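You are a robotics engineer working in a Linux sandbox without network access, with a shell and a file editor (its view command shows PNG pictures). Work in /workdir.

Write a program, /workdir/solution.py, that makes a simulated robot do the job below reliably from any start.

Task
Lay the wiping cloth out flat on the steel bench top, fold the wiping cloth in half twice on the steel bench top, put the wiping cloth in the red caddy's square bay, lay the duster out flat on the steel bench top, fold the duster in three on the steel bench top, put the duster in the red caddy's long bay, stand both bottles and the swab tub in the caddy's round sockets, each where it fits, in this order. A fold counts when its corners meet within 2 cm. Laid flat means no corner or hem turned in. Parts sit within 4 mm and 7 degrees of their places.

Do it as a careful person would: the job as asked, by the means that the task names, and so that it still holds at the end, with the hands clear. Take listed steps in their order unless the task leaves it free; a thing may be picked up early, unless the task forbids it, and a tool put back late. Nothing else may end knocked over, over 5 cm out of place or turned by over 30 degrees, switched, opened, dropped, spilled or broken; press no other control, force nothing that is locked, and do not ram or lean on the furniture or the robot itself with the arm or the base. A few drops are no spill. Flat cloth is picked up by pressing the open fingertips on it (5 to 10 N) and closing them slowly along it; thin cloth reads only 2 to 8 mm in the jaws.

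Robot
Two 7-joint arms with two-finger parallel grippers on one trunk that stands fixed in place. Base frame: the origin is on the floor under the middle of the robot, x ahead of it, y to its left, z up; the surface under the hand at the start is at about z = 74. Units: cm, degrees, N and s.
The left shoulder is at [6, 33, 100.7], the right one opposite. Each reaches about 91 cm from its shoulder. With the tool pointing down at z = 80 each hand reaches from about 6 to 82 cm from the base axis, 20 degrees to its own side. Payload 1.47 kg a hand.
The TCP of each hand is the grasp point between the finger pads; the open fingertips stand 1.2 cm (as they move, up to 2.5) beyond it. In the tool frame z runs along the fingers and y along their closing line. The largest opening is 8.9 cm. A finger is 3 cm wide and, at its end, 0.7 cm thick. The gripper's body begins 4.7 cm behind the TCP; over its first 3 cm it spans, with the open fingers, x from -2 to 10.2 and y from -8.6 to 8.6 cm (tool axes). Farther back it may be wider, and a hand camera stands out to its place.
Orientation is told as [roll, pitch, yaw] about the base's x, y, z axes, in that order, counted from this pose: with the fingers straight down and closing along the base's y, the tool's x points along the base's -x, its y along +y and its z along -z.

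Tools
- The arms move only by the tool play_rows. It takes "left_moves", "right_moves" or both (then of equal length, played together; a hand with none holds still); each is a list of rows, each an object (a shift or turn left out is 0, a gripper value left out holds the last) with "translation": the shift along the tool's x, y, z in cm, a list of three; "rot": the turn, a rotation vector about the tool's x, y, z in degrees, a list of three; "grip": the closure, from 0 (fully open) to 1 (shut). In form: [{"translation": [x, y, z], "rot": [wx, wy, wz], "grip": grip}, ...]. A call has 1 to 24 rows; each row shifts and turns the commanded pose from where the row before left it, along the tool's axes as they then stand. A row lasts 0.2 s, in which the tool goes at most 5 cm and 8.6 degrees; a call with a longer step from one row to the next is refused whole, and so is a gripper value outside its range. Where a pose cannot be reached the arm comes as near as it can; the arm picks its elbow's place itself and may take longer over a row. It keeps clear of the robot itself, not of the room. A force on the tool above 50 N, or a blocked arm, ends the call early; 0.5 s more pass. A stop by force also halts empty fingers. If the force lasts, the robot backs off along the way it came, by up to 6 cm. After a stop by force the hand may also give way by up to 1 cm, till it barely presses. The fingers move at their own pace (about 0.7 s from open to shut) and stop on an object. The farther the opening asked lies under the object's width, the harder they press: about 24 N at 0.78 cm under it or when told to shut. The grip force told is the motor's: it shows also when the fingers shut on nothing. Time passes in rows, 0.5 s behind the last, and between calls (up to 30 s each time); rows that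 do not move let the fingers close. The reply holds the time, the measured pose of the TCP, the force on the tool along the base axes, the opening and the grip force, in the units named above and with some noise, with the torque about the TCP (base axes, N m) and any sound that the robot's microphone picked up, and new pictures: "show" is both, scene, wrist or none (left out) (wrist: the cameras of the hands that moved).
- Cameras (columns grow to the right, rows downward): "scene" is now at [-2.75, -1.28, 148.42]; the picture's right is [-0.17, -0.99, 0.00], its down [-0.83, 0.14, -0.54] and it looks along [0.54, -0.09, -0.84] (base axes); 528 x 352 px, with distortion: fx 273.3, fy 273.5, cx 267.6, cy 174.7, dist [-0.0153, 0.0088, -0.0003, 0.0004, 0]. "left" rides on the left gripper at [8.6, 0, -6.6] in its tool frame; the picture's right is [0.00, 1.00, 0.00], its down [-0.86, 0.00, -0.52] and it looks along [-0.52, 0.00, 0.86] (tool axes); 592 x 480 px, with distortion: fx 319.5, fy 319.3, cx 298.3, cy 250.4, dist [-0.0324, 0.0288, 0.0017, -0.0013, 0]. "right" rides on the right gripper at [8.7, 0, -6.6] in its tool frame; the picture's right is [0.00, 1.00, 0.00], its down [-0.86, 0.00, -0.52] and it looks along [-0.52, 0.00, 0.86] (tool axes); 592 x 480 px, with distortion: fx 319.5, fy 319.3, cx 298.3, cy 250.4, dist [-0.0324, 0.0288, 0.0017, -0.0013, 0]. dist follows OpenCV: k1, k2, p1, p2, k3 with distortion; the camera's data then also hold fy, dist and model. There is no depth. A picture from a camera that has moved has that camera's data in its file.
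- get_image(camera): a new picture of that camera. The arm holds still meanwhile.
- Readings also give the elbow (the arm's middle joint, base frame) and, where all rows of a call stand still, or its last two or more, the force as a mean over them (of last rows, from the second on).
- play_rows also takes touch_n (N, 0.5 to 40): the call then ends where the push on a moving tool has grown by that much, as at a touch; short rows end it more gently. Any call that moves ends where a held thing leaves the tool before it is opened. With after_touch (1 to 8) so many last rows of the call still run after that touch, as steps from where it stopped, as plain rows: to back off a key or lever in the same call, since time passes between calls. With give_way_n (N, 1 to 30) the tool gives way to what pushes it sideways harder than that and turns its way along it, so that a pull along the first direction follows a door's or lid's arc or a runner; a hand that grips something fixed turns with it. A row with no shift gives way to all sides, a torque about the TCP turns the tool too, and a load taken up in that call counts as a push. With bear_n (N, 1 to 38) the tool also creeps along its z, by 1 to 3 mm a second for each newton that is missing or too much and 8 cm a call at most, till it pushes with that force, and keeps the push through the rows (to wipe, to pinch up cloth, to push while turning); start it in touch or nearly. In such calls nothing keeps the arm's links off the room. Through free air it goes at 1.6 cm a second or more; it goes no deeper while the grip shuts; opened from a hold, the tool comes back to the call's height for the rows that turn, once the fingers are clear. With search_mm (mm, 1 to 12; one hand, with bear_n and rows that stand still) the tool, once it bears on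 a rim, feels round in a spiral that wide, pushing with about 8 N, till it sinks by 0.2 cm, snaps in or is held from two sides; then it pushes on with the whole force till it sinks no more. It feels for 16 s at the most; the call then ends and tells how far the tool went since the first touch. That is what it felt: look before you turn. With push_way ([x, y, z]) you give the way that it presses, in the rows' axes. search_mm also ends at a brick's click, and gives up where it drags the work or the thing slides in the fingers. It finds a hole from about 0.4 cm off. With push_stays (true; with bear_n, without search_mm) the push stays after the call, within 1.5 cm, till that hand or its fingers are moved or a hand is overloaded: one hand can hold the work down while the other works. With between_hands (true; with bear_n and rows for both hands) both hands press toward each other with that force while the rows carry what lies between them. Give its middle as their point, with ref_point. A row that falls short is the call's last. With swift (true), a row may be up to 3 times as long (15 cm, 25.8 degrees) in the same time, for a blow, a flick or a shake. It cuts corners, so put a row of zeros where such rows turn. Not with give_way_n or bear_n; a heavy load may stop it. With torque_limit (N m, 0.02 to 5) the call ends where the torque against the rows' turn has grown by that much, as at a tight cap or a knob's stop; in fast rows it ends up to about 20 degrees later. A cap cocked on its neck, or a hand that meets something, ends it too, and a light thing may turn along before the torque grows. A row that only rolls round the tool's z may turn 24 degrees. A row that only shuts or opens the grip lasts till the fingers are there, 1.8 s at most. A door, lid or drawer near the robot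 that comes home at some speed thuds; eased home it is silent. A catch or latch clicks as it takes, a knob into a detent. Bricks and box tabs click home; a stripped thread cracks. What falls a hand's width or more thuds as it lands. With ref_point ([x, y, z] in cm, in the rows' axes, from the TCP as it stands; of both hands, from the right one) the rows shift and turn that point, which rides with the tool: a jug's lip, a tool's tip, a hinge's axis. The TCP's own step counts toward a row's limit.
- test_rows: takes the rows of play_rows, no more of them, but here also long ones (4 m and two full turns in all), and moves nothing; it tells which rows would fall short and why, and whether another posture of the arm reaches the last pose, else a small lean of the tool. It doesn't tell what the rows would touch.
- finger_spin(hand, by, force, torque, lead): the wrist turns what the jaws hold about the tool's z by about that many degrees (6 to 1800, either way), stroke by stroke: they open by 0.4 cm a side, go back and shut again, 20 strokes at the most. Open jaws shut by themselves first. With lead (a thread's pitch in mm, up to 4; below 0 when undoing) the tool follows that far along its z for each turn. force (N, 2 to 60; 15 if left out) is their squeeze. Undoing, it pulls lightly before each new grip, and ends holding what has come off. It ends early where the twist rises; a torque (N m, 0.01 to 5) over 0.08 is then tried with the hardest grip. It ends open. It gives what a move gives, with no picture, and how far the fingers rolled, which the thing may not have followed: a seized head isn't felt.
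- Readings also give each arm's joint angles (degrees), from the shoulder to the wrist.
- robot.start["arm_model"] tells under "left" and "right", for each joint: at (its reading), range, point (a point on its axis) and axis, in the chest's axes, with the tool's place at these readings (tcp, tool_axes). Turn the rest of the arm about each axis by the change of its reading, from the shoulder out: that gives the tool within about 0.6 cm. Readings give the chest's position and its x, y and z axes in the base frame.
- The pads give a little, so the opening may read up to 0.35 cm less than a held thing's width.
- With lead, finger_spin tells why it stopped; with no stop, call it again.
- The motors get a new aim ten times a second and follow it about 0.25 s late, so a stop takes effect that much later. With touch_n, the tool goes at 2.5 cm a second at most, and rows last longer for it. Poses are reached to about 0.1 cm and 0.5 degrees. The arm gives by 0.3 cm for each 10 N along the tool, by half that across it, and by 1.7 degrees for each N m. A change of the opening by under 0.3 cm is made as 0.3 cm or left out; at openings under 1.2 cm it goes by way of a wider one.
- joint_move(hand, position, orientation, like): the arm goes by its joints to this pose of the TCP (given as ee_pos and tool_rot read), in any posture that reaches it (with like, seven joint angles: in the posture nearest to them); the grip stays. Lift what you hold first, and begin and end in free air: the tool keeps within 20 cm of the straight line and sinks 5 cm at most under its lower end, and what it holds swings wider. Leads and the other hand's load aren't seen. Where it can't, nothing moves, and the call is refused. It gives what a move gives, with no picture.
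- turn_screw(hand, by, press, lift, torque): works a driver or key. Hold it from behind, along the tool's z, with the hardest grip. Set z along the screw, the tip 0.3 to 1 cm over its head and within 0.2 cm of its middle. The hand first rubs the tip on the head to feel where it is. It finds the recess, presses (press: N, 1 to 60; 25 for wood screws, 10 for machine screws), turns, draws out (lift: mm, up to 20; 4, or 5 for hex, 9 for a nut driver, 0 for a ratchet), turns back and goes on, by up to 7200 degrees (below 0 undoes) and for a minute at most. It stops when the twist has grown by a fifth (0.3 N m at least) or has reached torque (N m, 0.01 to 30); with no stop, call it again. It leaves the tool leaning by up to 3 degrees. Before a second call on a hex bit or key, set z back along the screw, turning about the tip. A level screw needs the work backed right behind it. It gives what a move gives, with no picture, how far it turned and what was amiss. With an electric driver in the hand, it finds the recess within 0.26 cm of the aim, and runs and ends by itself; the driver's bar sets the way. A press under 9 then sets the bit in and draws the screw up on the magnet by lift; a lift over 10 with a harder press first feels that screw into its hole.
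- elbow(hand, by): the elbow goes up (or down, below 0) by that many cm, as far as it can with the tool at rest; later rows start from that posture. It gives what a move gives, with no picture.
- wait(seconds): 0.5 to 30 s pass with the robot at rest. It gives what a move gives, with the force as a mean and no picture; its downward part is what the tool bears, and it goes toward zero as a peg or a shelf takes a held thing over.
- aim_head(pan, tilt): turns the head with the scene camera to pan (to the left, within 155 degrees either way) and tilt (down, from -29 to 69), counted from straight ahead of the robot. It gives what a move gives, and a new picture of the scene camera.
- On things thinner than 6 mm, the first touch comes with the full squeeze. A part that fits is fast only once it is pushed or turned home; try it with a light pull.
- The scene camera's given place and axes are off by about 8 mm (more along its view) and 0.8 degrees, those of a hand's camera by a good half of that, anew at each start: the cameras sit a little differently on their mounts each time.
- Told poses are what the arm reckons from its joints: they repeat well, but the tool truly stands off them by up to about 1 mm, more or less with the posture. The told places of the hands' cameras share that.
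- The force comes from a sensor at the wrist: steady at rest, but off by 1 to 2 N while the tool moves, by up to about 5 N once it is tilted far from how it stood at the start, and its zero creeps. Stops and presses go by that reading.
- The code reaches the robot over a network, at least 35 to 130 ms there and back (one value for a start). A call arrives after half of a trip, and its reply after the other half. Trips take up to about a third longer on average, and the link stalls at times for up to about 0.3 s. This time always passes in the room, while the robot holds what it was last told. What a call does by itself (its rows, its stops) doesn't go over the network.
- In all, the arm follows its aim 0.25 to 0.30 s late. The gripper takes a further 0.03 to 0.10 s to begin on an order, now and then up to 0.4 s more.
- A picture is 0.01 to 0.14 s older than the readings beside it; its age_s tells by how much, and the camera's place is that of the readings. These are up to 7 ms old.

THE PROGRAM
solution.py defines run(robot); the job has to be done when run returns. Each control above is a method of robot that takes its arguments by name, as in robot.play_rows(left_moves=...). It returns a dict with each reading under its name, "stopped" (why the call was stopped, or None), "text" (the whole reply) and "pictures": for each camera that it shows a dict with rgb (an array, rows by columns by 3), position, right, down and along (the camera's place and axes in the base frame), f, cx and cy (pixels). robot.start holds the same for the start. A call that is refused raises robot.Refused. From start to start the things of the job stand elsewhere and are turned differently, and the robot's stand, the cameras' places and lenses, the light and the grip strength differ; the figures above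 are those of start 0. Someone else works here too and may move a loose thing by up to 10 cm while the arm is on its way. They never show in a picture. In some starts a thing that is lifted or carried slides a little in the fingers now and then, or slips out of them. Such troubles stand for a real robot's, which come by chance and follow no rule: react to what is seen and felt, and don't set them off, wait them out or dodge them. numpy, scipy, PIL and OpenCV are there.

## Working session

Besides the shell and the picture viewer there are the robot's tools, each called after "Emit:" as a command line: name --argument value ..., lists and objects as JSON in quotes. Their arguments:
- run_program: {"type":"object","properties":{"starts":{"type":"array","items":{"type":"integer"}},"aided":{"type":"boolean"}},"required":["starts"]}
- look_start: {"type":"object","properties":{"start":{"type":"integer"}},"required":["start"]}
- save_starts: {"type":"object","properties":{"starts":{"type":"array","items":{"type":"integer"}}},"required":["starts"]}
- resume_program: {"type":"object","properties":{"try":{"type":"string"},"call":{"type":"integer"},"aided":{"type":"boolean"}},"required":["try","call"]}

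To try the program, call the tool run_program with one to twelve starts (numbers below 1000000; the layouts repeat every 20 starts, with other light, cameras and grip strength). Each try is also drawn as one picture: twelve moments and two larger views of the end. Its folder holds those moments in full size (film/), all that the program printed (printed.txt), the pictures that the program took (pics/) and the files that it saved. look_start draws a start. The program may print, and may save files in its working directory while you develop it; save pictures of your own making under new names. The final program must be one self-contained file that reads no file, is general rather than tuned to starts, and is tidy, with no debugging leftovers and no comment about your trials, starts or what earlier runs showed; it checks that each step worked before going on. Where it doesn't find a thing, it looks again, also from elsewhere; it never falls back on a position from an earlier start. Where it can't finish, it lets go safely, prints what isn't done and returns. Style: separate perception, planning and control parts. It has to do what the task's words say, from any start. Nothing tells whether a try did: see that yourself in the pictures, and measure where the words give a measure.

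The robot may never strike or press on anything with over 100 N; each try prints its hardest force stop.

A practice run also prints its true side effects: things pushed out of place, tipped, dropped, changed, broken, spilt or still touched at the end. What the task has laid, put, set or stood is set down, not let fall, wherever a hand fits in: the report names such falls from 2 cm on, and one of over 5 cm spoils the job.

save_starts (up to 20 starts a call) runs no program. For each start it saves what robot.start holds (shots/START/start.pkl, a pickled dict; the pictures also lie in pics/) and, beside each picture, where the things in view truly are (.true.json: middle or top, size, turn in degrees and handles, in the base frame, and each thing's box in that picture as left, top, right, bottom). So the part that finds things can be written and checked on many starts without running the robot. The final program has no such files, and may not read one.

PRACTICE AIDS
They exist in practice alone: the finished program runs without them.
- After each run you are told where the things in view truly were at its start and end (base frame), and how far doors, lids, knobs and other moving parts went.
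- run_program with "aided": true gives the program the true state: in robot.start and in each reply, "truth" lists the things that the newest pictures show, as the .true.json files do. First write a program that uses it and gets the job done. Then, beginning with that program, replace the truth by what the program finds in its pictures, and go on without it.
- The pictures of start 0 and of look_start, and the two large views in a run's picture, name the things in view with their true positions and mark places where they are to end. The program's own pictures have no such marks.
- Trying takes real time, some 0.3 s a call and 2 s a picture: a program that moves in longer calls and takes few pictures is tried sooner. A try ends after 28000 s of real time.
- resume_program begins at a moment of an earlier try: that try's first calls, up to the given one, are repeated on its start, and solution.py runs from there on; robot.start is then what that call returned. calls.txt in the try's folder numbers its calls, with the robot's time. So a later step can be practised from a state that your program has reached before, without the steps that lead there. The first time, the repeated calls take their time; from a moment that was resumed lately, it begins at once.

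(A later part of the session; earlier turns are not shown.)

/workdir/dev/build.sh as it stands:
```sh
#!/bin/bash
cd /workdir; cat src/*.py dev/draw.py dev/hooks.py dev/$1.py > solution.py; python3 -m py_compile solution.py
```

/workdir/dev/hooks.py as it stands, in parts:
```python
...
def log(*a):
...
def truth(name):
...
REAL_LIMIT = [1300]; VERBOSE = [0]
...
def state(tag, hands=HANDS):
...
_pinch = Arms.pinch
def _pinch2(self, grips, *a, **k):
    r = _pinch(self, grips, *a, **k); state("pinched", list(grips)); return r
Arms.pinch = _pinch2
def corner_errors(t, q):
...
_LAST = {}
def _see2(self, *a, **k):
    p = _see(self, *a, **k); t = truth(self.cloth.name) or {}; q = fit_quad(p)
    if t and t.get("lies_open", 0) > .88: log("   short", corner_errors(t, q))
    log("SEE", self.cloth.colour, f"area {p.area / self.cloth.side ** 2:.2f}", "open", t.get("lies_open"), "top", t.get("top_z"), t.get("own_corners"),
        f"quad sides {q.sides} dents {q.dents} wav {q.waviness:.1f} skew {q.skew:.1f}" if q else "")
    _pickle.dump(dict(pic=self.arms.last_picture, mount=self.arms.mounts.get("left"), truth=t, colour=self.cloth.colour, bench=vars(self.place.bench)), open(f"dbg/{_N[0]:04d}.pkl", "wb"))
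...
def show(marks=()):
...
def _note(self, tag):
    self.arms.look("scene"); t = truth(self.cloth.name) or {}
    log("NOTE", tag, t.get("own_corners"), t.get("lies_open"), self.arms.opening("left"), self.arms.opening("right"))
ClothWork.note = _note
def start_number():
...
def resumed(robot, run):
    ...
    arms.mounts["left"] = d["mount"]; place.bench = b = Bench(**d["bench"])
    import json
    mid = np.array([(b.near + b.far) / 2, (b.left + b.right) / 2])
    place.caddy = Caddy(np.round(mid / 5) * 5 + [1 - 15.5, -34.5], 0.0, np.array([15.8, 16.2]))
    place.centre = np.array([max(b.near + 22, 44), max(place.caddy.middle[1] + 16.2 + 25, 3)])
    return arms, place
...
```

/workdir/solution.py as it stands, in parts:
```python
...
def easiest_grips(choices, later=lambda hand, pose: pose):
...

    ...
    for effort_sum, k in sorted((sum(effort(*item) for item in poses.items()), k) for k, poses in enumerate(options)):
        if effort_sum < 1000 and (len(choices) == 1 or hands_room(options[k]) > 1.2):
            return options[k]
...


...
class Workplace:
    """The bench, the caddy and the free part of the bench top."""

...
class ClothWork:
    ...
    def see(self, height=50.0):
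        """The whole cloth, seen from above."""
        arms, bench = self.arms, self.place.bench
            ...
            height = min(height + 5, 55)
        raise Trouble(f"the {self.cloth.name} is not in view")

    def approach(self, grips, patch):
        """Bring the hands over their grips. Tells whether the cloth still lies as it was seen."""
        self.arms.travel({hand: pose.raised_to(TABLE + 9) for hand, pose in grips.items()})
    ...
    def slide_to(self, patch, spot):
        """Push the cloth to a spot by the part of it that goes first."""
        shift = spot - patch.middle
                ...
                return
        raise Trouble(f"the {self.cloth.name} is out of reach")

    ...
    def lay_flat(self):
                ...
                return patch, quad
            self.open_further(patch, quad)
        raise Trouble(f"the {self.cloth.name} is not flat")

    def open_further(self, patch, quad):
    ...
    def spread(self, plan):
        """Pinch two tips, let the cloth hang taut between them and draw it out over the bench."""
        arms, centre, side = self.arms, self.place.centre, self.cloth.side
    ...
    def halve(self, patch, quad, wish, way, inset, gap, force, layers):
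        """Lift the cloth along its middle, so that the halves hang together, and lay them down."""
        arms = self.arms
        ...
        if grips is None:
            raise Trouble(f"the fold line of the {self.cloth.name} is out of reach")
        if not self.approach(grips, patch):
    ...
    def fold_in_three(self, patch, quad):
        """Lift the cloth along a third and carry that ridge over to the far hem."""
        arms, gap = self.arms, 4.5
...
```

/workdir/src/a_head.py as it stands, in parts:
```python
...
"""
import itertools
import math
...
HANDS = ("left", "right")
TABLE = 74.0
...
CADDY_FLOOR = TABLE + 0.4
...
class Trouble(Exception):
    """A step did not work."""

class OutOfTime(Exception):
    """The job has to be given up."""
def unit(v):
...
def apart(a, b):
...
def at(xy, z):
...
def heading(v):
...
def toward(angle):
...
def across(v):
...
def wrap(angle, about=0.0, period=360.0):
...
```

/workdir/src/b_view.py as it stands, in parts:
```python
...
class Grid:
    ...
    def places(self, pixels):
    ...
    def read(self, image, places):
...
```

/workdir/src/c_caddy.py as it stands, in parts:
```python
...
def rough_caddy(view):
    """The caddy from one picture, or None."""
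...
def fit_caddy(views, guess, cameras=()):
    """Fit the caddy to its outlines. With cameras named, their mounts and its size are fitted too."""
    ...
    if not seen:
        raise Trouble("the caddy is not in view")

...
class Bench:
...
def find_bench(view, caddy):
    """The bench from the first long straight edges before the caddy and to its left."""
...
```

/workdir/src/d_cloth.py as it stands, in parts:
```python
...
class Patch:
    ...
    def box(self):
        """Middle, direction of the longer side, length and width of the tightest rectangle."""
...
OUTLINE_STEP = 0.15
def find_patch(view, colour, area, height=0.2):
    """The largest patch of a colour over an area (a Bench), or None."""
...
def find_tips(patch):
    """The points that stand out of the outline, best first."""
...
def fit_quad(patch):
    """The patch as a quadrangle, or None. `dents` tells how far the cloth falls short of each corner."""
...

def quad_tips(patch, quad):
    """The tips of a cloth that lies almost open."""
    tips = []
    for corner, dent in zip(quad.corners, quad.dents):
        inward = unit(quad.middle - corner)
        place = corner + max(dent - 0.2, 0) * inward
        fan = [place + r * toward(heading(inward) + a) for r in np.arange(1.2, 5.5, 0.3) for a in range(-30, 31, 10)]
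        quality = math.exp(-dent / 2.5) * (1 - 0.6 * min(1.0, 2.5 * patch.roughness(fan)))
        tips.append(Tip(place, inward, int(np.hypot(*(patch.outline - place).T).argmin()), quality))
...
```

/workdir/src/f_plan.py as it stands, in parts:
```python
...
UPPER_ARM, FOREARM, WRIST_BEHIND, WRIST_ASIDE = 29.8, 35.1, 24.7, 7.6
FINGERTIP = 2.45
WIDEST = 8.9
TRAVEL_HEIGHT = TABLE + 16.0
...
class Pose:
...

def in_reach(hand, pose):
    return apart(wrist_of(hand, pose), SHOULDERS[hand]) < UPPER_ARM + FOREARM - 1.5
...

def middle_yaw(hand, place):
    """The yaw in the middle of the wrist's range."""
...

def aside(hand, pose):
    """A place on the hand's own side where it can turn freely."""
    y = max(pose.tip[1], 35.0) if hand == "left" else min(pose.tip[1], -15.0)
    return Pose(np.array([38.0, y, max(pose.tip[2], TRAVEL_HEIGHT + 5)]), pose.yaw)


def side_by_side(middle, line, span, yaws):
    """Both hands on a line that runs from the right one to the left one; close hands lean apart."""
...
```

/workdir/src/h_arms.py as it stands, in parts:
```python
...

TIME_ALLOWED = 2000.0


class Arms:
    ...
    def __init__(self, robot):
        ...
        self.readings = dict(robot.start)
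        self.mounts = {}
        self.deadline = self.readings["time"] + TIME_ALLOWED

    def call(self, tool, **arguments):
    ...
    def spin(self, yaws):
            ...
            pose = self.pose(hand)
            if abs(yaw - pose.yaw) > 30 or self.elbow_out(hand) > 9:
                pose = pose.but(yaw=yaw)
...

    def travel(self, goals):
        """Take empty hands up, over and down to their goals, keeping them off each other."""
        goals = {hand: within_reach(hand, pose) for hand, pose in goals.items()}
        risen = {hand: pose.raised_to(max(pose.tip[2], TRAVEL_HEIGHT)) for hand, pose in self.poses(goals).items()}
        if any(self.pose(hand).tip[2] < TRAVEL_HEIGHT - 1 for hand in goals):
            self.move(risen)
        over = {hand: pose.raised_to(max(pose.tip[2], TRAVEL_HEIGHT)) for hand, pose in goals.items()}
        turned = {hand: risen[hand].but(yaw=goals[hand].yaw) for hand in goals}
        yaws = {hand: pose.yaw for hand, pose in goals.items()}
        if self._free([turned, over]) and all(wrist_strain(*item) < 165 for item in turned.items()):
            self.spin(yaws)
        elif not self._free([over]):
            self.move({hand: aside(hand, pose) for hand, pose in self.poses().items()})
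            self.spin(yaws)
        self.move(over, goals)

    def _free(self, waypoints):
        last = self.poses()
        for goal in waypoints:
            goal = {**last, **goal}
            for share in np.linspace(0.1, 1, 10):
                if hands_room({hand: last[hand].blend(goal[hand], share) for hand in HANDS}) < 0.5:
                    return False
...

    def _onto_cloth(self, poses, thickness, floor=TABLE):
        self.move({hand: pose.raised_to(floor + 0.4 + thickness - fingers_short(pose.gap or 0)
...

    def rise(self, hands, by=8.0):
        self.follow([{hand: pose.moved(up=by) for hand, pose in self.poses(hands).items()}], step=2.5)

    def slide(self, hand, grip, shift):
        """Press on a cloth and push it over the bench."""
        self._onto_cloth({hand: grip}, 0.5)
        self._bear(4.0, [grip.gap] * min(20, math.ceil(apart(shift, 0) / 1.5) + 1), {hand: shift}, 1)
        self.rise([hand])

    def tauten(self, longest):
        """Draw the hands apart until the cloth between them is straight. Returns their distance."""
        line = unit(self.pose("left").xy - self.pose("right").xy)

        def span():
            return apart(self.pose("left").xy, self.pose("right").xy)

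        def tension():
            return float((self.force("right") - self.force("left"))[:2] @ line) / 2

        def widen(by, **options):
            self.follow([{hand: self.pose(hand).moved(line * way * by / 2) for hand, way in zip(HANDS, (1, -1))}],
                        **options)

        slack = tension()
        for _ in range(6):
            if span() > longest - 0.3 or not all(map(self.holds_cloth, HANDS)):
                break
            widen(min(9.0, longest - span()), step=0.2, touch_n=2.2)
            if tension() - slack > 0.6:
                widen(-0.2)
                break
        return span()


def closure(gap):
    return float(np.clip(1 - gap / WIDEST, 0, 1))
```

View /workdir/pics/m.png

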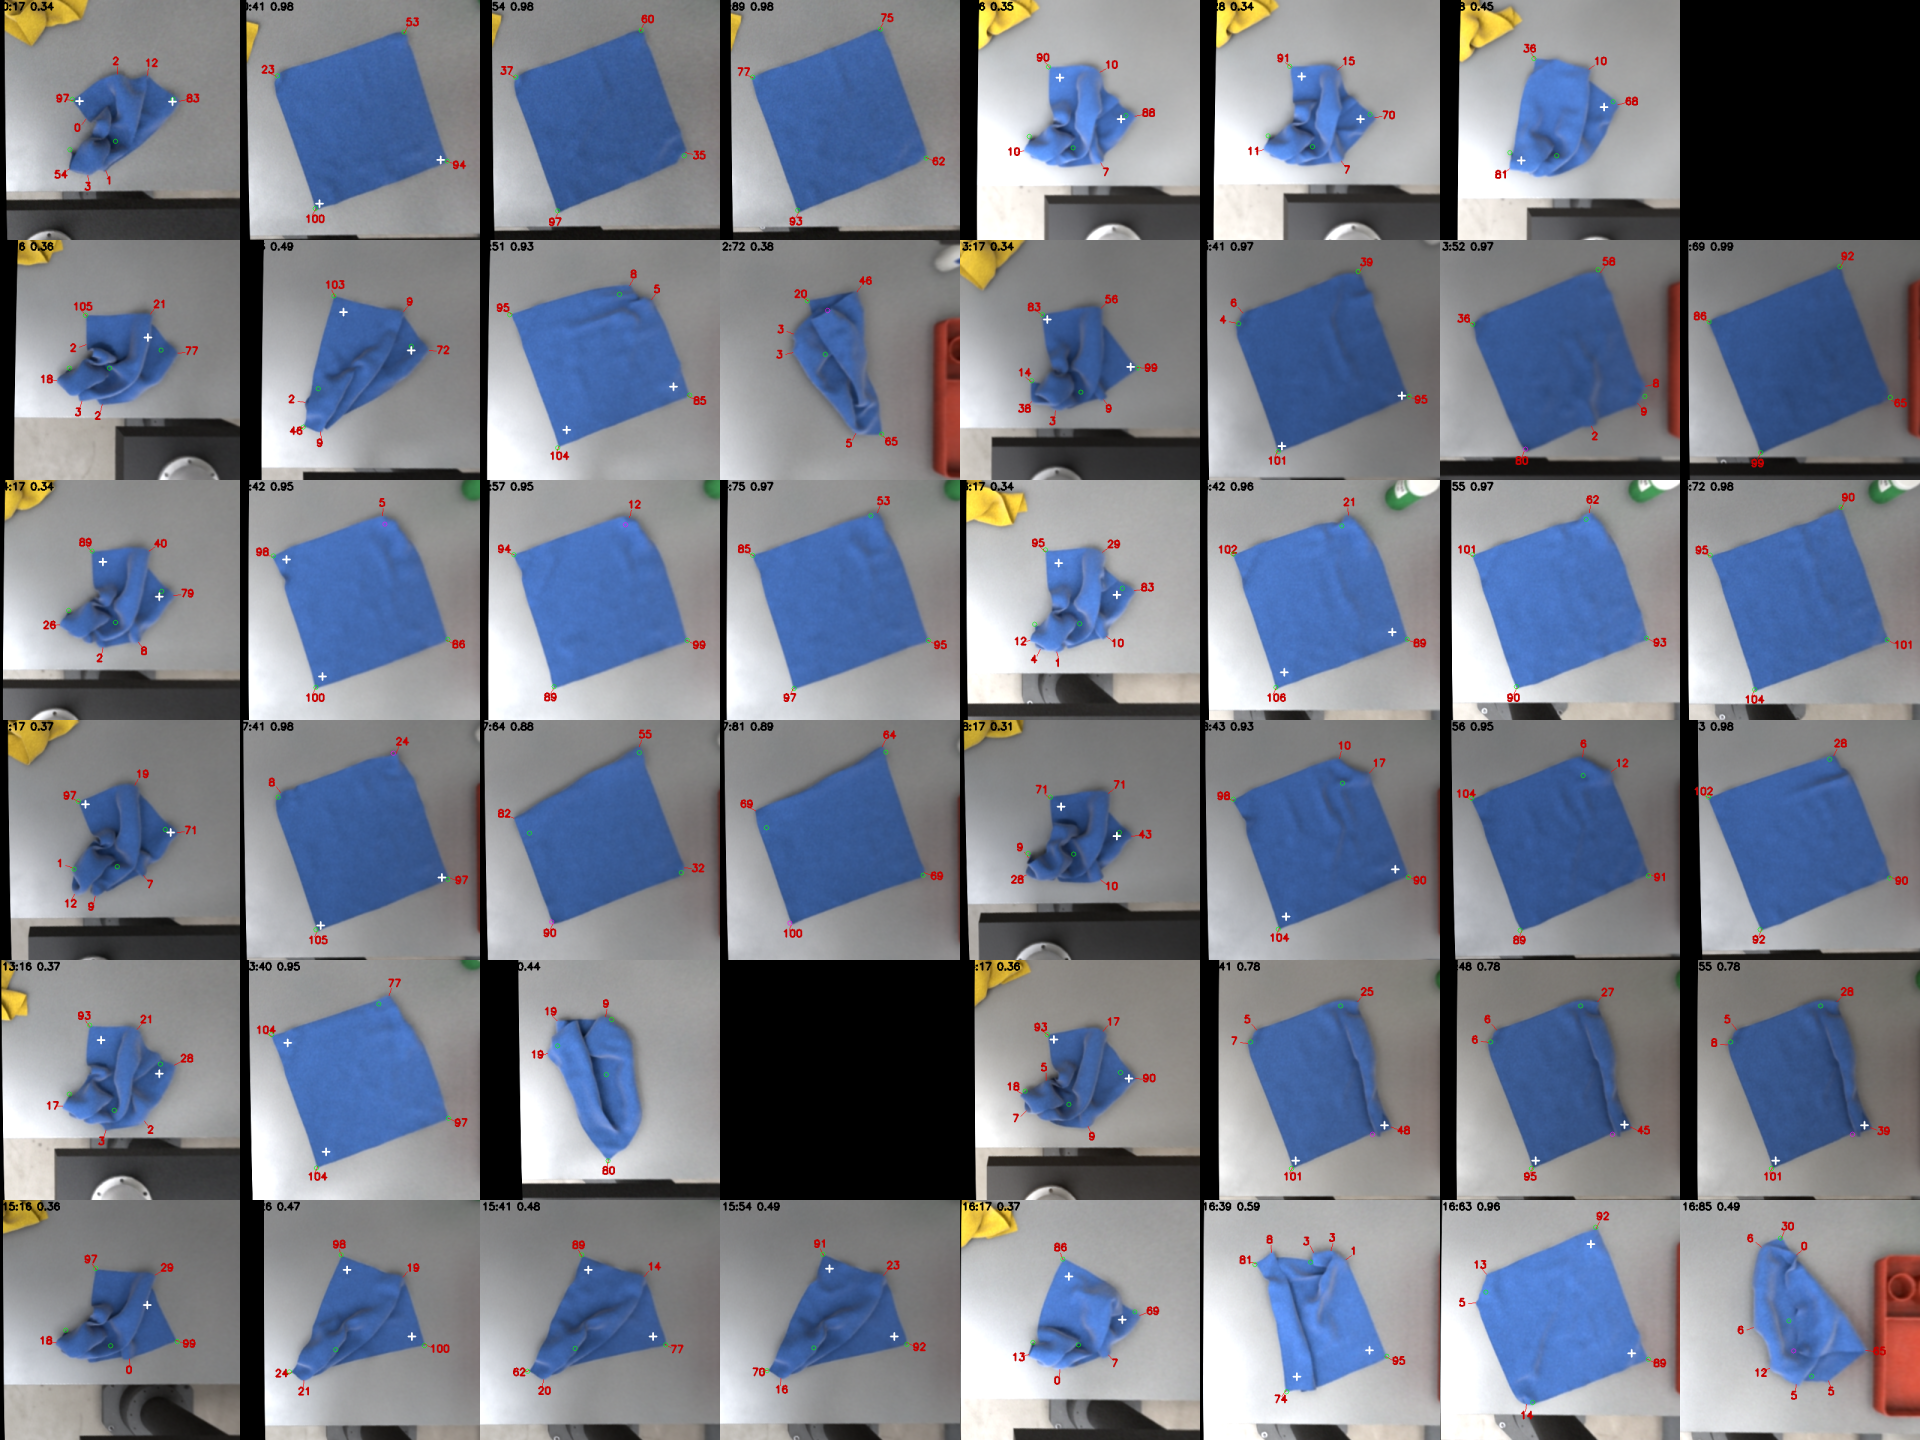

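```bash
cd /workdir; python3 - <<'E'
p='src/f_plan.py'; s=open(p).read()
a=s.index("def in_reach("); b=s.index("def middle_yaw(")
s=s[:a]+'''def too_near(hand, pose):
    return apart((pose.tcp - WRIST_BEHIND * pose.axes[:, 2])[:2], SHOULDERS[hand][:2]) < NEAREST


def in_reach(hand, pose):
    return apart(wrist_of(hand, pose), SHOULDERS[hand]) < UPPER_ARM + FOREARM - 1.5 and not too_near(hand, pose)


def within_reach(hand, pose):
    """The pose, leaning from or toward the shoulder as much as it takes to reach it."""
    way = unit(pose.xy - SHOULDERS[hand][:2]) * (-1 if too_near(hand, pose) else 1)
    for lean in range(0, 50, 2):
        leaning = pose.but(lean=pose.lean + lean * way)
        if in_reach(hand, leaning):
            break
    return leaning


'''+s[b:]
s=s.replace("FINGERTIP = 2.45\n","NEAREST = 22.5\nFINGERTIP = 2.45\n")
a=s.index("def aside("); b=s.index("def side_by_side(")
s=s[:a]+'''def aside(hand, pose):
    """A place on the hand's own side where it can turn freely."""
    return Pose(np.array([38.0, 38.0 if hand == "left" else -20.0, max(pose.tip[2], TRAVEL_HEIGHT + 5)]), pose.yaw)


'''+s[b:]
open(p,'w').write(s)

p='src/h_arms.py'; s=open(p).read()
s=s.replace('''        self.mounts = {}
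''','''        self.mounts = {}
        self.lane = (-41.0, 48.0)
''')
a=s.index("    def travel(self, goals):"); b=s.index("    def _free(self")
s=s[:a]+'''    def travel(self, goals):
        """Take hands up, over and down to their goals, keeping them off each other."""
        goals = {hand: within_reach(hand, pose) for hand, pose in goals.items()}
        if any(self.pose(hand).tip[2] < TRAVEL_HEIGHT - 1 for hand in goals):
            self.move({hand: pose.raised_to(max(pose.tip[2], TRAVEL_HEIGHT)) for hand, pose in self.poses(goals).items()})
        over = {hand: pose.raised_to(max(pose.tip[2], TRAVEL_HEIGHT)) for hand, pose in goals.items()}
        yaws = {hand: pose.yaw for hand, pose in goals.items()}
        turned = {hand: self.pose(hand).but(yaw=yaw) for hand, yaw in yaws.items()}
        unturned = {hand: pose.but(yaw=self.pose(hand).yaw) for hand, pose in over.items()}
        if not self._may_spin(turned) or not self._free([turned, over]):
            there = self._free([unturned, over]) and all(wrist_strain(*item) < 165 for item in unturned.items())
            self.move(unturned if there else {hand: aside(hand, pose) for hand, pose in self.poses().items()})
        self.spin(yaws)
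        self.move(over, goals)

    def _may_spin(self, turned):
        now = self.poses()
        spinning = [hand for hand, pose in turned.items() if abs(pose.yaw - now[hand].yaw) > SMALL_TURN]
        return not spinning or (apart(now["left"].xy, now["right"].xy) > 25 and all(
            self.lane[0] < now[hand].xy[1] < self.lane[1] and wrist_strain(hand, turned[hand]) < 165 for hand in spinning))

'''+s[b:]
s=s.replace("if abs(yaw - pose.yaw) > 30 or","if abs(yaw - pose.yaw) > SMALL_TURN or")
s=s.replace("TIME_ALLOWED = 2000.0\n","TIME_ALLOWED = 2000.0\nSMALL_TURN = 30.0\n")
a=s.index("    def _onto_cloth("); b=s.index("    def tauten(")
s=s[:a]+'''    def rise(self, hands, by=8.0):
        self.follow([{hand: pose.moved(up=by) for hand, pose in self.poses(hands).items()}], step=2.5)

    def _onto_cloth(self, poses, top):
        self.follow([{hand: pose.raised_to(top + 0.4 - fingers_short(pose.gap or 0) + 0.025 * apart(pose.lean, 0))
                      for hand, pose in poses.items()}], step=3)

    def _bear(self, force, *phases):
        """Press on cloth. In each phase the fingers go through some openings while the hands shift evenly."""
        rows = {hand: [{}] * 3 for hand in phases[0]}
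        for phase in phases:
            for hand, (gaps, shift) in phase.items():
                step = (self.pose(hand).axes.T @ at(np.divide(shift, len(gaps)), 0)).tolist()
                rows[hand] += [{"grip": closure(gap), "translation": step} for gap in gaps]
        self.play({hand: moves + [{}] * 2 for hand, moves in rows.items()}, bear_n=force)

    def pinch(self, grips, force, top=TABLE + 0.2, shifts=None, slack=0.0):
        """Press the open fingertips on cloth and shut them along it. Tells whether every hand holds some."""
        self._onto_cloth(grips, top)
        self._bear(force, {hand: (np.linspace(pose.gap, 0, 7)[1:], (shifts or {}).get(hand, (0, 0)))
                           for hand, pose in grips.items()})
        for _ in range(3):
            before = {hand: self.opening(hand) for hand in grips}
            if max(before.values()) < 0.35:
                break
            self.play({hand: [{"grip": 1.0}] * 3 for hand in grips}, bear_n=3.0)
            if all(before[hand] - self.opening(hand) < 0.05 for hand in grips):
                break
        poses = self.poses(grips)
        middle = np.mean([pose.xy for pose in poses.values()], axis=0)
        self.follow([{hand: pose.moved(slack * unit(middle - pose.xy), up=1.5) for hand, pose in poses.items()}], step=0.8)
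        return self.hold_cloth(grips)

    def hold_cloth(self, hands):
        return all(self.opening(hand) > 0.09 for hand in hands)

    def smooth(self, poses, outward, gaps, force, pull=0.0, top=TABLE + 0.1):
        """Hold cloth down with one finger and stroke it outward with the other by opening the hand to its gap.

        Two hands first draw the cloth between them straight by `pull` each."""
        self._onto_cloth({hand: pose.but(lean=pose.lean + 1.2 * outward[hand]) for hand, pose in poses.items()}, top)
        middle = np.mean([pose.xy for pose in poses.values()], axis=0)
        begin = {hand: pose.gap or 0.0 for hand, pose in poses.items()}
        draw = {hand: ([begin[hand]] * 3, pull * unit(pose.xy - middle)) for hand, pose in poses.items()}
        stroke = {hand: (np.linspace(begin[hand], gaps[hand], 9)[1:], outward[hand] * (gaps[hand] - begin[hand]) / 2)
                  for hand in poses}
        self._bear(force, *([draw, stroke] if pull else [stroke]))
        self.rise(poses, 6.0)

    def unpinch(self, hands, gap, force=5.0, top=TABLE):
        """Let go by opening the fingers while they press on the cloth, which draws out the pinched ridge."""
        self._onto_cloth(self.poses(hands), top)
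        self._bear(force, dict.fromkeys(hands, (np.linspace(0, gap, 7)[1:], (0, 0))))
        self.rise(hands)

    def let_go(self, hands, gap):
        """Let go by opening the fingers where they are."""
        self.open(hands, gap)
        self.rise(hands)

    def slide(self, hand, grip, shift):
        """Press on a cloth and push it over the bench."""
        self._onto_cloth({hand: grip}, TABLE + 0.5)
        self._bear(4.0, {hand: ([grip.gap] * min(19, math.ceil(apart(shift, 0) / 1.5) + 1), shift)})
        self.rise([hand])

'''+s[b:]
s=s.replace("not all(map(self.holds_cloth, HANDS))","not self.hold_cloth(HANDS)")
open(p,'w').write(s)
E
cat > src/g_clothplan.py <<'E'


@dataclass
class Cloth:
    name: str
    colour: str
    side: float


WIPING_CLOTH = Cloth("wiping cloth", "blue", 29.7)
DUSTER = Cloth("duster", "yellow", 26.9)
LAY_HEADING = 20.0


@dataclass
class Nip:
    """A way to pinch a tip: how far inside of it, how wide, how hard, and how far the hand goes inward meanwhile."""
    inset: float
    gap: float
    force: float
    shift: float


NIPS = (Nip(1.4, 4.0, 7.0, 0.7), Nip(2.0, 5.2, 9.0, 0.7), Nip(4.0, 4.0, 10.0, 1.2))


def work_centre(bench, caddy):
    """A free place on the bench top where the hands reach all corners of a cloth."""
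    y = max(caddy.corners()[:, 1].max() + 25, 3.0)
    near_corner = np.array([0.0, y]) + 19.6 * toward(LAY_HEADING + 135) - SHOULDERS["left"][:2]
    clear_of_shoulder = math.sqrt(max((NEAREST + 0.5) ** 2 - near_corner[1] ** 2, 0)) - near_corner[0]
    return np.array([max(bench.near + 22, 44.0, clear_of_shoulder), y])


def unevenness(patch, quad, cloth):
    """By how many cm a cloth is off lying flat; large where it isn't open."""
    if quad is None or patch.area < 0.87 * cloth.side ** 2:
        return 10.0
    return max(quad.dents.max(), 0.7 * (cloth.side - quad.sides.min()), quad.waviness, 0.4 * quad.skew)


def fold_error(quad, length, width):
    """By how many cm a folded cloth is off a rectangle of the size that it should have."""
    if quad is None:
        return 10.0
    sides = np.roll(quad.sides, int(quad.sides[0] + quad.sides[2] < quad.sides[1] + quad.sides[3]))
    over = sides - [length, width, length, width]
    return max(1.2 * over.max(), -0.8 * over.min(), 0.8 * quad.dents.max(), 1.2 * quad.waviness, 0.7 * quad.skew)


def pinch_poses(hand, spot, direction, gap):
    """The poses in reach that pinch at a spot along a direction with both fingertips level."""
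    yaw = closing_yaw(hand, spot, direction)
    poses = [Pose(at(spot, TABLE), yaw + half, lean * toward(yaw), gap)
             for half in (0, -180, 180) for lean in (0, 6, -6, 12, -12, 20, -20)]
    return [pose for pose in poses if wrist_strain(hand, pose) < 155 and in_reach(hand, pose.moved(up=9))]


def easiest_grips(choices, later=lambda hand, pose: pose):
    """One pose a hand from its choices, or None. `later` tells how the hand will stand at the end."""
    def effort(hand, pose):
        strain = wrist_strain(hand, later(hand, pose))
        return max(strain, wrist_strain(hand, pose)) + 8 * apart(pose.lean, 0) + 1000 * (strain > 155)

    options = [dict(zip(choices, poses)) for poses in itertools.product(*choices.values())]
    for effort_sum, k in sorted((sum(effort(*item) for item in poses.items()), k) for k, poses in enumerate(options)):
        if effort_sum < 1000 and (len(choices) == 1 or hands_room(options[k]) > 1.6):
            return options[k]
    return None


def by_side(first, second, place=lambda thing: thing):
    """Two things, each for the hand on its side."""
    return dict(zip(HANDS, sorted((first, second), key=lambda thing: -place(thing)[1])))


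@dataclass
class Spread:
    """Two grips with the ways from them into the cloth, the hands' turns in the air and the way they then draw."""
    nip: Nip
    inward: dict
    grips: dict
    turns: dict
    way: np.ndarray


def rim_between(patch, a, b):
    steps = abs(a.index - b.index)
    return min(steps, len(patch.outline) - steps) * OUTLINE_STEP


def spread_choices(patch, quad, cloth):
    """Pairs of tips with how much they promise to open the cloth."""
    if quad is not None and patch.area > 0.72 * cloth.side ** 2:
        tips = quad_tips(patch, quad)
        return [(a.quality * b.quality * math.exp(-abs(cloth.side - side) / 3), a, b)
                for a, b, side in zip(tips, tips[1:] + tips[:1], quad.sides)]
    choices = []
    for a, b in itertools.combinations(find_tips(patch), 2):
        span = apart(a.place, b.place) / cloth.side
        hem = abs(rim_between(patch, a, b) / cloth.side - 1) < 0.25
        fit = 0.5 if span > 1.04 else (1.0 if hem else 0.7) * min(1.0, 0.35 + span)
        choices.append(((0.1 + a.quality) * (0.1 + b.quality) * fit, a, b))
    return choices


def ranked_pairs(patch, quad, cloth, released):
    """Pairs of tips, best first. Taking the cloth again where it was just released gains little."""
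    def worth(promise, a, b):
        again = sum(any(apart(tip.place, place) < 6 for place in released) for tip in (a, b))
        squarely = abs(unit(a.place - b.place) @ toward(LAY_HEADING + 90))
        return promise * (0.75 + 0.25 * squarely) * (1.0, 0.9, 0.15)[again]

    return sorted(((worth(*choice), *choice[1:]) for choice in spread_choices(patch, quad, cloth)),
                  key=lambda choice: -choice[0])


def plan_spread(patch, a, b, centre, nip):
    """How to spread a cloth by these two tips, or None where the hands can't take both."""
    tips = by_side(a, b, lambda tip: tip.place)
    spots = {hand: tip.place + nip.inset * tip.inward for hand, tip in tips.items()}
    line = unit(spots["left"] - spots["right"])
    if apart(*spots.values()) < 11.5 or line[1] < 0.2:
        return None
    way = toward(LAY_HEADING) * np.sign((patch.middle - a.place) @ across(line) + 1e-6)
    swing = LAY_HEADING + 90 - heading(line)
    out = {"left": toward(LAY_HEADING + 90), "right": toward(LAY_HEADING - 90)}
    turns = {hand: swing + wrap(heading(out[hand] + way) - heading(-tip.inward) - swing) for hand, tip in tips.items()}
    grips = easiest_grips({hand: pinch_poses(hand, spots[hand], tip.inward, nip.gap) for hand, tip in tips.items()},
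                          lambda hand, pose: Pose(at(centre + 12 * out[hand], TABLE), pose.yaw + turns[hand]))
    return Spread(nip, {hand: tip.inward for hand, tip in tips.items()}, grips, turns, way) if grips else None


def plan_smoothing(quad, cloth):
    """Poses, ways out and last openings for smoothing the two neighbouring corners that need it most, or None."""
    def need(k):
        return quad.dents[k] ** 2 + quad.dents[(k + 1) % 4] ** 2 + 0.5 * max(cloth.side - quad.sides[k], 0) ** 2

    for k in sorted(range(4), key=need, reverse=True):
        corners = by_side(k, (k + 1) % 4, lambda corner: quad.corners[corner])
        outward = {hand: unit(quad.corners[corner] - quad.middle) for hand, corner in corners.items()}
        insets = {hand: float(np.clip(2 * quad.dents[corner] + 2.2, 6.0, 9.0)) for hand, corner in corners.items()}
        poses = easiest_grips({hand: pinch_poses(hand, quad.corners[corner] - insets[hand] * outward[hand], outward[hand], 1.0)
                               for hand, corner in corners.items()})
        if poses:
            return poses, outward, {hand: min(inset + 1.0, 8.6) for hand, inset in insets.items()}
    return None


def drawing_path(end, way, hang, drag, floor=TABLE):
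    """Points along which cloth that hangs `hang` below the fingertips is laid down and drawn `drag` further."""
    start = end - way * (hang + drag)
    touch = min(1.5 + drag / 2, 5.0)
    return [at(start, floor + hang + 2.5), at(start + way * touch, floor + hang - 0.5),
            at(end - way * 2.0, floor + 1.6), at(end, floor + 0.8)]


def fold_line(quad, share, way):
    """The line across a quad at a share of its sides that run nearest to `way`.

    Returns its two ends, the way that those sides truly run, and their length."""
    options = []
    for k in range(4):
        a, b, c, d = np.roll(quad.corners, k, 0)
        options.append((a + share * (d - a), b + share * (c - b), unit(d - a + c - b), (apart(a, d) + apart(b, c)) / 2))
    return max(options, key=lambda option: option[2] @ way)


def line_grips(first, second, gap, inset=2.5):
    """Two grips on a fold line that close across it, or None."""
    line = unit(second - first)
    spots = by_side(first + inset * line, second - inset * line)
    return easiest_grips({hand: pinch_poses(hand, spot, across(line), gap) for hand, spot in spots.items()})


def carried(held, middle, swing=0.0):
    """Hands moved as one, so that the point between their tips is at `middle`, and turned about it."""
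    centre = np.mean([pose.tip for pose in held.values()], axis=0)
    turn = Rotation.from_euler("z", swing, degrees=True).as_matrix()
    return {hand: Pose(middle + turn @ (pose.tip - centre), pose.yaw + swing, turn[:2, :2] @ pose.lean)
            for hand, pose in held.items()}
E
python3 - <<'E'
p='/workdir/src/h_arms.py'; s=open(p).read()
s=s.replace('''        if effort''','''        if effort''')
open(p,'w').write(s)
p='/workdir/src/d_cloth.py'; s=open(p).read()
s=s.replace('''    for corner, dent in zip(quad.corners, quad.dents):
        inward = unit(quad.middle - corner)
''','''    for k, (corner, dent) in enumerate(zip(quad.corners, quad.dents)):
        arms = [unit(quad.corners[(k + way) % 4] - corner) for way in (1, -1)]
        inward = unit(arms[0] + arms[1])
''').replace("quality = math.exp(-dent / 2.5) *","quality = math.exp(-dent / 2.5 - 4 * abs(arms[0] @ arms[1])) *").replace("\n\n\n\ndef quad_tips","\n\n\ndef quad_tips")
open(p,'w').write(s)
E
cat > src/j_cloth.py <<'E'


# ================================================================ the job

class Workplace:
    """The bench, the caddy and the free part of the bench top."""

    def __init__(self, arms):
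        self.arms = arms
        self.bench = self.caddy = self.centre = None

    def survey(self):
        arms = self.arms
        arms.travel({"left": Pose(np.array([32.0, 45.0, 106.0]), 0.0), "right": Pose(np.array([35.0, -40.0, 106.0]), 0.0)})
        scene = arms.look("scene")
        rough = rough_caddy(scene)
        if rough is None:
            raise Trouble("the caddy is not in view")
        bench = find_bench(scene, rough)
        arms.lane = (bench.right + 5, bench.left - 3)
        views = []
        for shift, yaw, height in (((0, 4), 70, 36), ((0, 4), 180, 36), ((8, 0), 180, 28), ((0, 2), 290, 36)):
            arms.travel({"right": Pose(at(rough.middle + shift, TABLE + height), yaw, gap=WIDEST)})
            views.append(arms.look("right"))
        arms.travel({"right": Pose(at([30, rough.middle[1] - 5], TABLE + 34), 180)})
        for yaw in (180, 270):
            arms.travel({"left": Pose(at(rough.middle + [2, 30], TABLE + 34), yaw, np.array([0.0, -20.0]), WIDEST)})
            views.append(arms.look("left"))
        self.caddy, mounts = fit_caddy(views, rough, HANDS)
        arms.mounts.update(mounts)
        dx, dy = self.caddy.middle - rough.middle
        self.bench = Bench(bench.near + dx, bench.far + dx, bench.right + dy, bench.left + dy)
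        self.centre = work_centre(self.bench, self.caddy)

    def rest(self, hand):
        """Where a hand waits."""
        y = max(self.centre[1] + 30, 38) if hand == "left" else min(self.centre[1] - 32, -25)
        return Pose(at([36, y], TABLE + 24), 180 if hand == "right" else 270, gap=WIDEST)


class ClothWork:
    """Flattens, folds and stows one cloth."""

    def __init__(self, arms, place, cloth):
        self.arms, self.place, self.cloth = arms, place, cloth
        self.whereabouts = self.doubted = None
        self.released, self.misses = [], 0

    def see(self, height=50.0):
        """The whole cloth, seen from above."""
        arms, bench = self.arms, self.place.bench
        for attempt in range(5):
            if self.whereabouts is None:
                patch = find_patch(arms.look("scene"), self.cloth.colour, bench, 1.0)
                self.whereabouts = self.place.centre if patch is None else patch.middle
            arms.travel({"left": view_pose("left", self.whereabouts, (270, 180)[attempt // 2 % 2], height),
                         "right": self.place.rest("right")})
            patch = find_patch(arms.look("left"), self.cloth.colour, bench)
            self.whereabouts = None if patch is None else patch.box()[0]
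            if patch is not None and patch.whole:
                return patch
            height = min(height + 5, 55)
        raise Trouble(f"the {self.cloth.name} is not in view")

    def approach(self, grips, patch):
        """Bring the hands over their grips. Tells whether the cloth still lies as it was seen."""
        waiting = {hand: self.place.rest(hand) for hand in HANDS if hand not in grips}
        self.arms.travel({**waiting, **{hand: pose.raised_to(TABLE + 9) for hand, pose in grips.items()}})
        hand = next(iter(grips))
        seen_twice = self.doubted is not None and apart(self.doubted, patch.middle) < 0.8
        unmoved = seen_twice or lies_as_seen(patch, self.arms.look(hand), self.cloth.colour, grips[hand].xy)
        self.doubted = None if unmoved else patch.middle
        return unmoved

    def slide_to(self, patch, spot):
        """Push the cloth to a spot by the part of it that goes first."""
        shift = spot - patch.middle
        shift *= min(1.0, 28 / apart(shift, 0))
        inner = patch.grid.places(np.argwhere(patch.inside > min(2.5, 0.8 * patch.inside.max()))[:, ::-1])
        lead = inner[np.argmax((inner - patch.middle) @ unit(shift) - 0.5 * np.abs((inner - patch.middle) @ across(unit(shift))))]
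        for hand in HANDS:
            grips = easiest_grips({hand: [pose for pose in pinch_poses(hand, lead, shift, 1.5)
                                          if in_reach(hand, pose.moved(shift, up=3))]})
            if grips:
                if self.approach(grips, patch):
                    self.arms.slide(hand, grips[hand], shift)
                    self.whereabouts = patch.middle + shift
                return
        raise Trouble(f"the {self.cloth.name} is out of reach")

    def lay_flat(self):
        """Spread and smooth the cloth until it lies flat. Returns its patch and quad."""
        smoothed, stale, widest, last = 0, 0, 0.0, 10.0
        for attempt in range(self.tries):
            patch = self.see()
            quad = fit_quad(patch)
            off = unevenness(patch, quad, self.cloth)
            if off < 0.6 + 0.12 * smoothed + 0.03 * attempt:
                return patch, quad
            stale = 0 if patch.area > 1.08 * widest else stale + 1
            widest = max(widest, patch.area)
            hems_out = off < 4.5 and quad.sides.min() > self.cloth.side - 3.2
            plan = hems_out and smoothed < 5 and (smoothed < 2 or off < max(last - 0.2, 1.3)) and plan_smoothing(quad, self.cloth)
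            if plan:
                self.smooth(patch, *plan)
            elif stale > 2 and patch.area < 0.6 * self.cloth.side ** 2:
                self.shake_loose(patch, attempt)
                stale, widest = 0, 0.0
            else:
                self.open_further(patch, quad)
            smoothed, last = smoothed + 1 if plan else 0, off
        raise Trouble(f"the {self.cloth.name} doesn't lie flat")

    def smooth(self, patch, poses, outward, gaps):
        if self.approach(poses, patch):
            self.arms.smooth(poses, outward, gaps, 7.0, pull=0.6)

    def open_further(self, patch, quad):
        centre, pairs = self.place.centre, ranked_pairs(patch, quad, self.cloth, self.released)
        astray = apart(patch.middle, centre) > 10
        for worth, a, b in pairs:
            if worth < (0.7 if astray else 0.0) * pairs[0][0]:
                break
            plan = plan_spread(patch, a, b, centre, NIPS[self.misses % len(NIPS)])
            if plan:
                return self.spread(plan) if self.approach(plan.grips, patch) else None
        return self.slide_to(patch, centre) if astray else self.shake_loose(patch, 0)

    def spread(self, plan):
        """Pinch two tips, let the cloth hang taut between them and draw it out over the bench."""
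        arms, centre, side = self.arms, self.place.centre, self.cloth.side

        def release():
            poses = arms.poses()
            self.released = [pose.xy for pose in poses.values()]
            arms.smooth(poses, {hand: toward(heading(-plan.inward[hand]) + pose.yaw - plan.grips[hand].yaw)
                                for hand, pose in poses.items()}, dict.fromkeys(HANDS, 6.8), 5.0)

        if not arms.pinch(plan.grips, plan.nip.force, slack=0.8,
                          shifts={hand: inward * plan.nip.shift for hand, inward in plan.inward.items()}):
            release()
            self.released, self.misses = [], self.misses + 1
            return
        self.misses, self.whereabouts = 0, centre
        held, line = arms.poses(), toward(LAY_HEADING + 90)
        swing = wrap(heading(line) - heading(held["left"].xy - held["right"].xy))
        span = max(apart(held["left"].xy, held["right"].xy) - 0.8, 10.5)
        yaws = {hand: pose.yaw + swing for hand, pose in held.items()}
        self.carry([{hand: pose.moved(up=14) for hand, pose in held.items()}], step=2.0)
        self.carry([carried(arms.poses(), at(centre, TABLE + 19), swing / 2),
                    side_by_side(at(centre, TABLE + 20), line, span, yaws)], step=3)
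        span = arms.tauten(math.sqrt(2) * side - 2)
        for share in (1.0, 0.6, 0.3, 0.0):
            yaws = {hand: pose.yaw + swing + share * (plan.turns[hand] - swing) for hand, pose in held.items()}
            if hands_room(side_by_side(at(centre, TABLE), line, span, yaws)) > 1.5:
                break
        hang = side - 1.5 if span < side - 1 else 0.75 * side
        path = [side_by_side(point, line, span, yaws)
                for point in drawing_path(centre + plan.way * (hang / 2 - 1.5), plan.way, hang, 6.5)]
        self.carry([side_by_side(at(centre, TABLE + hang), line, span, yaws), *path[:1] * 4], step=3)
        self.carry(path[1:], step=2.2)
        release()

    def carry(self, waypoints, **options):
        """Move with the cloth. Where that fails or a hand loses it, lay it down and give the step up."""
        hands = list(waypoints[0])
        stopped = "the cloth slipped" if not self.arms.hold_cloth(hands) else self.arms.follow(waypoints, **options)
        if stopped or not self.arms.hold_cloth(hands):
            self.put_down()
            raise Slip(f"the {self.cloth.name} had to be put down: {stopped or 'it slipped'}")

    def put_down(self):
        """Lay whatever the hands still hold on the free bench top."""
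        arms = self.arms
        holding = [hand for hand in HANDS if arms.hold_cloth([hand]) and arms.opening(hand) < 2.0]
        self.whereabouts, self.released = None, []
        if len(holding) == 1 and arms.pose(holding[0]).tip[2] > TABLE + 6:
            hand = holding[0]
            other = HANDS[hand == "left"]
            arms.follow([{other: aside(other, arms.pose(other)).but(gap=WIDEST)}])
            way, yaw = toward(90 if hand == "left" else -90), arms.pose(hand).yaw
            path = drawing_path(self.place.centre + 13 * way, way, self.cloth.side, 2.0)
            arms.follow([{hand: Pose(point, yaw)} for point in path], step=3)
        elif holding:
            arms.follow([carried(arms.poses(holding), at(self.place.centre, arms.pose(holding[0]).tip[2])),
                         carried(arms.poses(holding), at(self.place.centre + [8, 0], TABLE + 1.0))], step=3)
        if holding:
            arms.let_go(holding, 5.0)

    def shake_loose(self, patch, choice):
        """Lift the top layer alone near a tip, so that folds fall out, and lay the cloth down again."""
        tips = find_tips(patch)
        for tip in tips[choice % len(tips):] + tips:
            grips = easiest_grips({"left": pinch_poses("left", tip.place + 4.0 * tip.inward, tip.inward, 4.0)})
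            if grips:
                if self.approach(grips, patch):
                    if self.arms.pinch(grips, 7.0, TABLE + 0.5):
                        self.arms.rise(["left"], 28.0)
                    self.put_down()
                return
        self.slide_to(patch, self.place.centre)

    def take_by_line(self, patch, quad, share, way, layers):
        """Pinch a ridge along a fold line. Returns the line's middle, the way across it and the cloth's length that way."""
        arms = self.arms
        for gap, force in self.ridge_nips(layers):
            first, second, way, length = fold_line(quad, share, way)
            grips = line_grips(first, second, gap)
            if grips is None:
                raise Trouble(f"the fold line of the {self.cloth.name} is out of reach")
            if self.approach(grips, patch):
                if arms.pinch(grips, force, TABLE + 0.25 * layers) and (layers == 1 or min(map(arms.opening, HANDS)) > 0.35):
                    return (first + second) / 2, way, length, gap
                arms.unpinch(HANDS, gap + 1.0, force)
            patch = self.see()
            quad = fit_quad(patch)
            if quad is None:
                break
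        raise Trouble(f"the {self.cloth.name} can't be taken along its fold line")

    def ridge_nips(self, layers):
        return [(4.5, 7), (4.5, 9), (5.0, 11)] if layers == 1 else [(5.0, 13), (4.6, 17), (5.4, 20), (5.0, 24)]

    def halve(self, patch, quad, way, layers):
        """Lift the cloth along its middle, so that the halves hang together, and lay them down."""
        middle, now, length, gap = self.take_by_line(patch, quad, 0.5, way, layers)
        swing = wrap(heading(way) - heading(now))
        swing, way = (swing, way) if abs(swing) > 12 else (0.0, now)
        held, hang = self.arms.poses(), (length - gap) / 2
        start = self.place.centre - way * (hang / 2 + 5 - gap / 4)
        path = [(0, hang + 2.5)] * 6 + [(0.7, hang + 1.2), (2.5, hang - 0.5), (hang + 3, 1.2 + 0.3 * layers),
                                        (hang + 5, 0.5 + 0.3 * layers)]
        self.carry([carried(held, at(middle, TABLE + hang + 2.5))], step=1.6)
        self.note("hung")
        self.carry([carried(held, at(start, TABLE + hang + 2.5), swing)], step=1.5, turn=3)
        self.carry([carried(held, at(start + way * along, TABLE + z), swing) for along, z in path], step=1.2)
        self.arms.let_go(HANDS, 3.5)
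        self.whereabouts = self.place.centre

    def fold_in_three(self, patch, quad):
        """Lift the cloth along a third and carry that ridge over to the far hem."""
        middle, way, length, gap = self.take_by_line(patch, quad, 1 / 3, toward(LAY_HEADING - 90), 1)
        held, flap = self.arms.poses(), length / 3 - gap / 2
        hinge = middle + way * flap
        path = [(flap * math.cos(angle), (flap + THIRD_LIFT) * math.sin(angle) + 0.9)
                for angle in np.radians([150, 120, 100, 90, 90, 90, 75, 60, 45, 30, 15, 0])]
        self.carry([carried(held, at(hinge + way * along, TABLE + z)) for along, z in path], step=1.1)
        self.arms.let_go(HANDS, 3.5)
        self.whereabouts = middle + way * length / 2

    def note(self, tag):
        pass


THIRD_LIFT = 0.6
E
python3 - <<'E'
p='/workdir/src/a_head.py'; s=open(p).read()
s=s.replace('''class OutOfTime''','''class Slip(Trouble):
    """A held thing was lost or had to be put down on the way."""


class OutOfTime''')
open(p,'w').write(s)
p='/workdir/src/j_cloth.py'; s=open(p).read()
s=s.replace('''            else:
                self.open_further(patch, quad)
''','''            else:
                with contextlib.suppress(Slip):
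                    self.open_further(patch, quad)
''')
open(p,'w').write(s)
p='/workdir/src/a_head.py'; s=open(p).read()
s=s.replace("import itertools","import contextlib\nimport itertools")
open(p,'w').write(s)
p='/workdir/dev/hooks.py'; s=open(p).read()
s=s.replace("place.centre = np.array([max(b.near + 22, 44), max(place.caddy.middle[1] + 16.2 + 25, 3)])","place.centre = work_centre(b, place.caddy)")
s=s.replace("    import json\n","    arms.lane = (b.right + 5, b.left - 3)\n")
s=s.replace('''r = _pinch(self, grips, *a, **k); state("pinched", list(grips)); return r''','''r = _pinch(self, grips, *a, **k); log("pinched", a[:1], [self.opening(h) for h in grips]); return r''')
s=s.replace('''    if t and t.get("lies_open", 0) > .88: log("   short", corner_errors(t, q))
''','')
s=s.replace('''"open", t.get("lies_open"), "top", t.get("top_z"), t.get("own_corners"),
        f"quad sides {q.sides} dents {q.dents} wav {q.waviness:.1f} skew {q.skew:.1f}" if q else "")''','''"open", t.get("lies_open"), "top", t.get("top_z"),
        f"sides {q.sides} dents {q.dents} wav {q.waviness:.1f} skew {q.skew:.1f}" if q else "", f"short {corner_errors(t, q)[0]}" if q and t and t.get("lies_open", 0) > .88 else "")''')
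s+='''
def judge(tag, name):
    t = truth(name)
    if not t: return log("JUDGE", tag, "not in view")
    C = np.array(t["own_corners"]); D = np.linalg.norm(C[:, None] - C[None], axis=2)
    if name == "duster":
        k = 0 if D[0, 1] > D[0, 3] else 1; C = np.roll(C, -k, 0); u = unit((C[1] - C[0] + C[2] - C[3])[:2]); v = across(u)
        log("JUDGE", tag, f"len {D[k, (k + 1) % 4]:.1f} {D[(k + 2) % 4, (k + 3) % 4]:.1f} across", np.abs([(C[3] - C[0])[:2] @ v, (C[2] - C[1])[:2] @ v]), "along", np.array([(C[3] - C[0])[:2] @ u, (C[2] - C[1])[:2] @ u]), "z", C[:, 2] - 74, t["lies_open"], t["top_z"], t["centre"])
    else: log("JUDGE", tag, "pairs", np.array([D[0, 1], D[2, 3], D[0, 3], D[1, 2], D[0, 2], D[1, 3]]), "z", C[:, 2] - 74, t["lies_open"], t["top_z"], t["centre"])
def _wrap(name):
    f = getattr(ClothWork, name)
    def g(self, *a, **k):
        log(">", name); return f(self, *a, **k)
    setattr(ClothWork, name, g)
for _n in ("smooth", "shake_loose", "put_down", "slide_to"): _wrap(_n)
'''
s=s.replace('''log("NOTE", tag, t.get("own_corners"), t.get("lies_open"), self.arms.opening("left"), self.arms.opening("right"))''','''judge(tag, self.cloth.name)''')
open(p,'w').write(s)
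E
cat > dev/m5.py <<'E'
REAL_LIMIT[0] = 1500
STARTS = [0, 1, 2, 3, 4, 6, 7, 8, 13, 14, 15, 16]
def stow(w, patch, kind, gap, force, bay, way):
    arms = w.arms; quad = fit_quad(patch); first, second, out, length = fold_line(quad, 1.0, toward(LAY_HEADING + 180))
    log("STOW", kind, gap, force, length); edge = (first + second) / 2
    inset = gap / 2 + (-0.8 if kind == "lip" else 1.2); spot = edge - out * inset
    turn = wrap(heading(way) - heading(out))
    grips = easiest_grips({"right": pinch_poses("right", spot, out, gap)}, lambda h, p: Pose(at(bay, TABLE), p.yaw + turn))
    w.approach(grips, patch)
    arms.pinch(grips, force, TABLE + 0.8)
    p = arms.pose("right"); yaw = p.yaw + turn
    hang = length - inset - gap / 2
    end = bay + way * (hang - length / 2 + (0.6 if kind == "lip" else 0.2))
    arms.follow([{"right": p.moved(-out * hang * .3, up=hang * .6)}, {"right": p.moved(-out * hang * .7, up=hang + 6)}], step=1.5); w.note("lifted")
    pts = drawing_path(end, way, hang, 1.0, CADDY_FLOOR + .3)
    arms.follow([{"right": Pose(pts[0] + [0, 0, 3], yaw)}], step=2.2, turn=5)
    arms.follow([{"right": Pose(q, yaw)} for q in pts[:1] * 4 + pts[1:]], step=1.2)
    if kind == "lip": arms.let_go(["right"], 3.0)
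    else: arms.smooth(arms.poses(["right"]), {"right": way}, {"right": gap + .5}, 6.0, top=CADDY_FLOOR + .5)
    arms.travel({"right": view_pose("right", bay, 180, 40)})
    v = arms.look("right"); _LAST.update(p=find_patch(v, w.cloth.colour, w.place.bench, .8), t=truth(w.cloth.name), n=_N[0]); show()
    judge("stowed", w.cloth.name); log("bay", bay)
def main(robot):
    global THIRD_LIFT
    arms, place = resumed(robot, "023")
    n = STARTS.index(start_number())
    d = ClothWork(arms, place, DUSTER); w = ClothWork(arms, place, WIPING_CLOTH); c = place.caddy.middle
    w.slide_to(w.see(42), np.array([place.bench.near + 16, place.bench.left - 13]))
    d.tries = 13; patch, quad = d.lay_flat()
    THIRD_LIFT = [0.6, 1.5][n % 2]; log("LIFT", THIRD_LIFT); d.fold_in_three(patch, quad)
    patch = d.see(42); judge("folded", "duster"); log("err", fold_error(fit_quad(patch), 26.9, 9.0))
    stow(d, patch, *[("lip", 6, 16), ("top", 5, 16), ("top", 7, 16), ("lip", 7.5, 22), ("top", 5, 24), ("top", 7, 12)][n // 2], c + [0, -9.6], toward(180))
    log("DONE")
E
dev/build.sh m5
```

```text
(no output)
```

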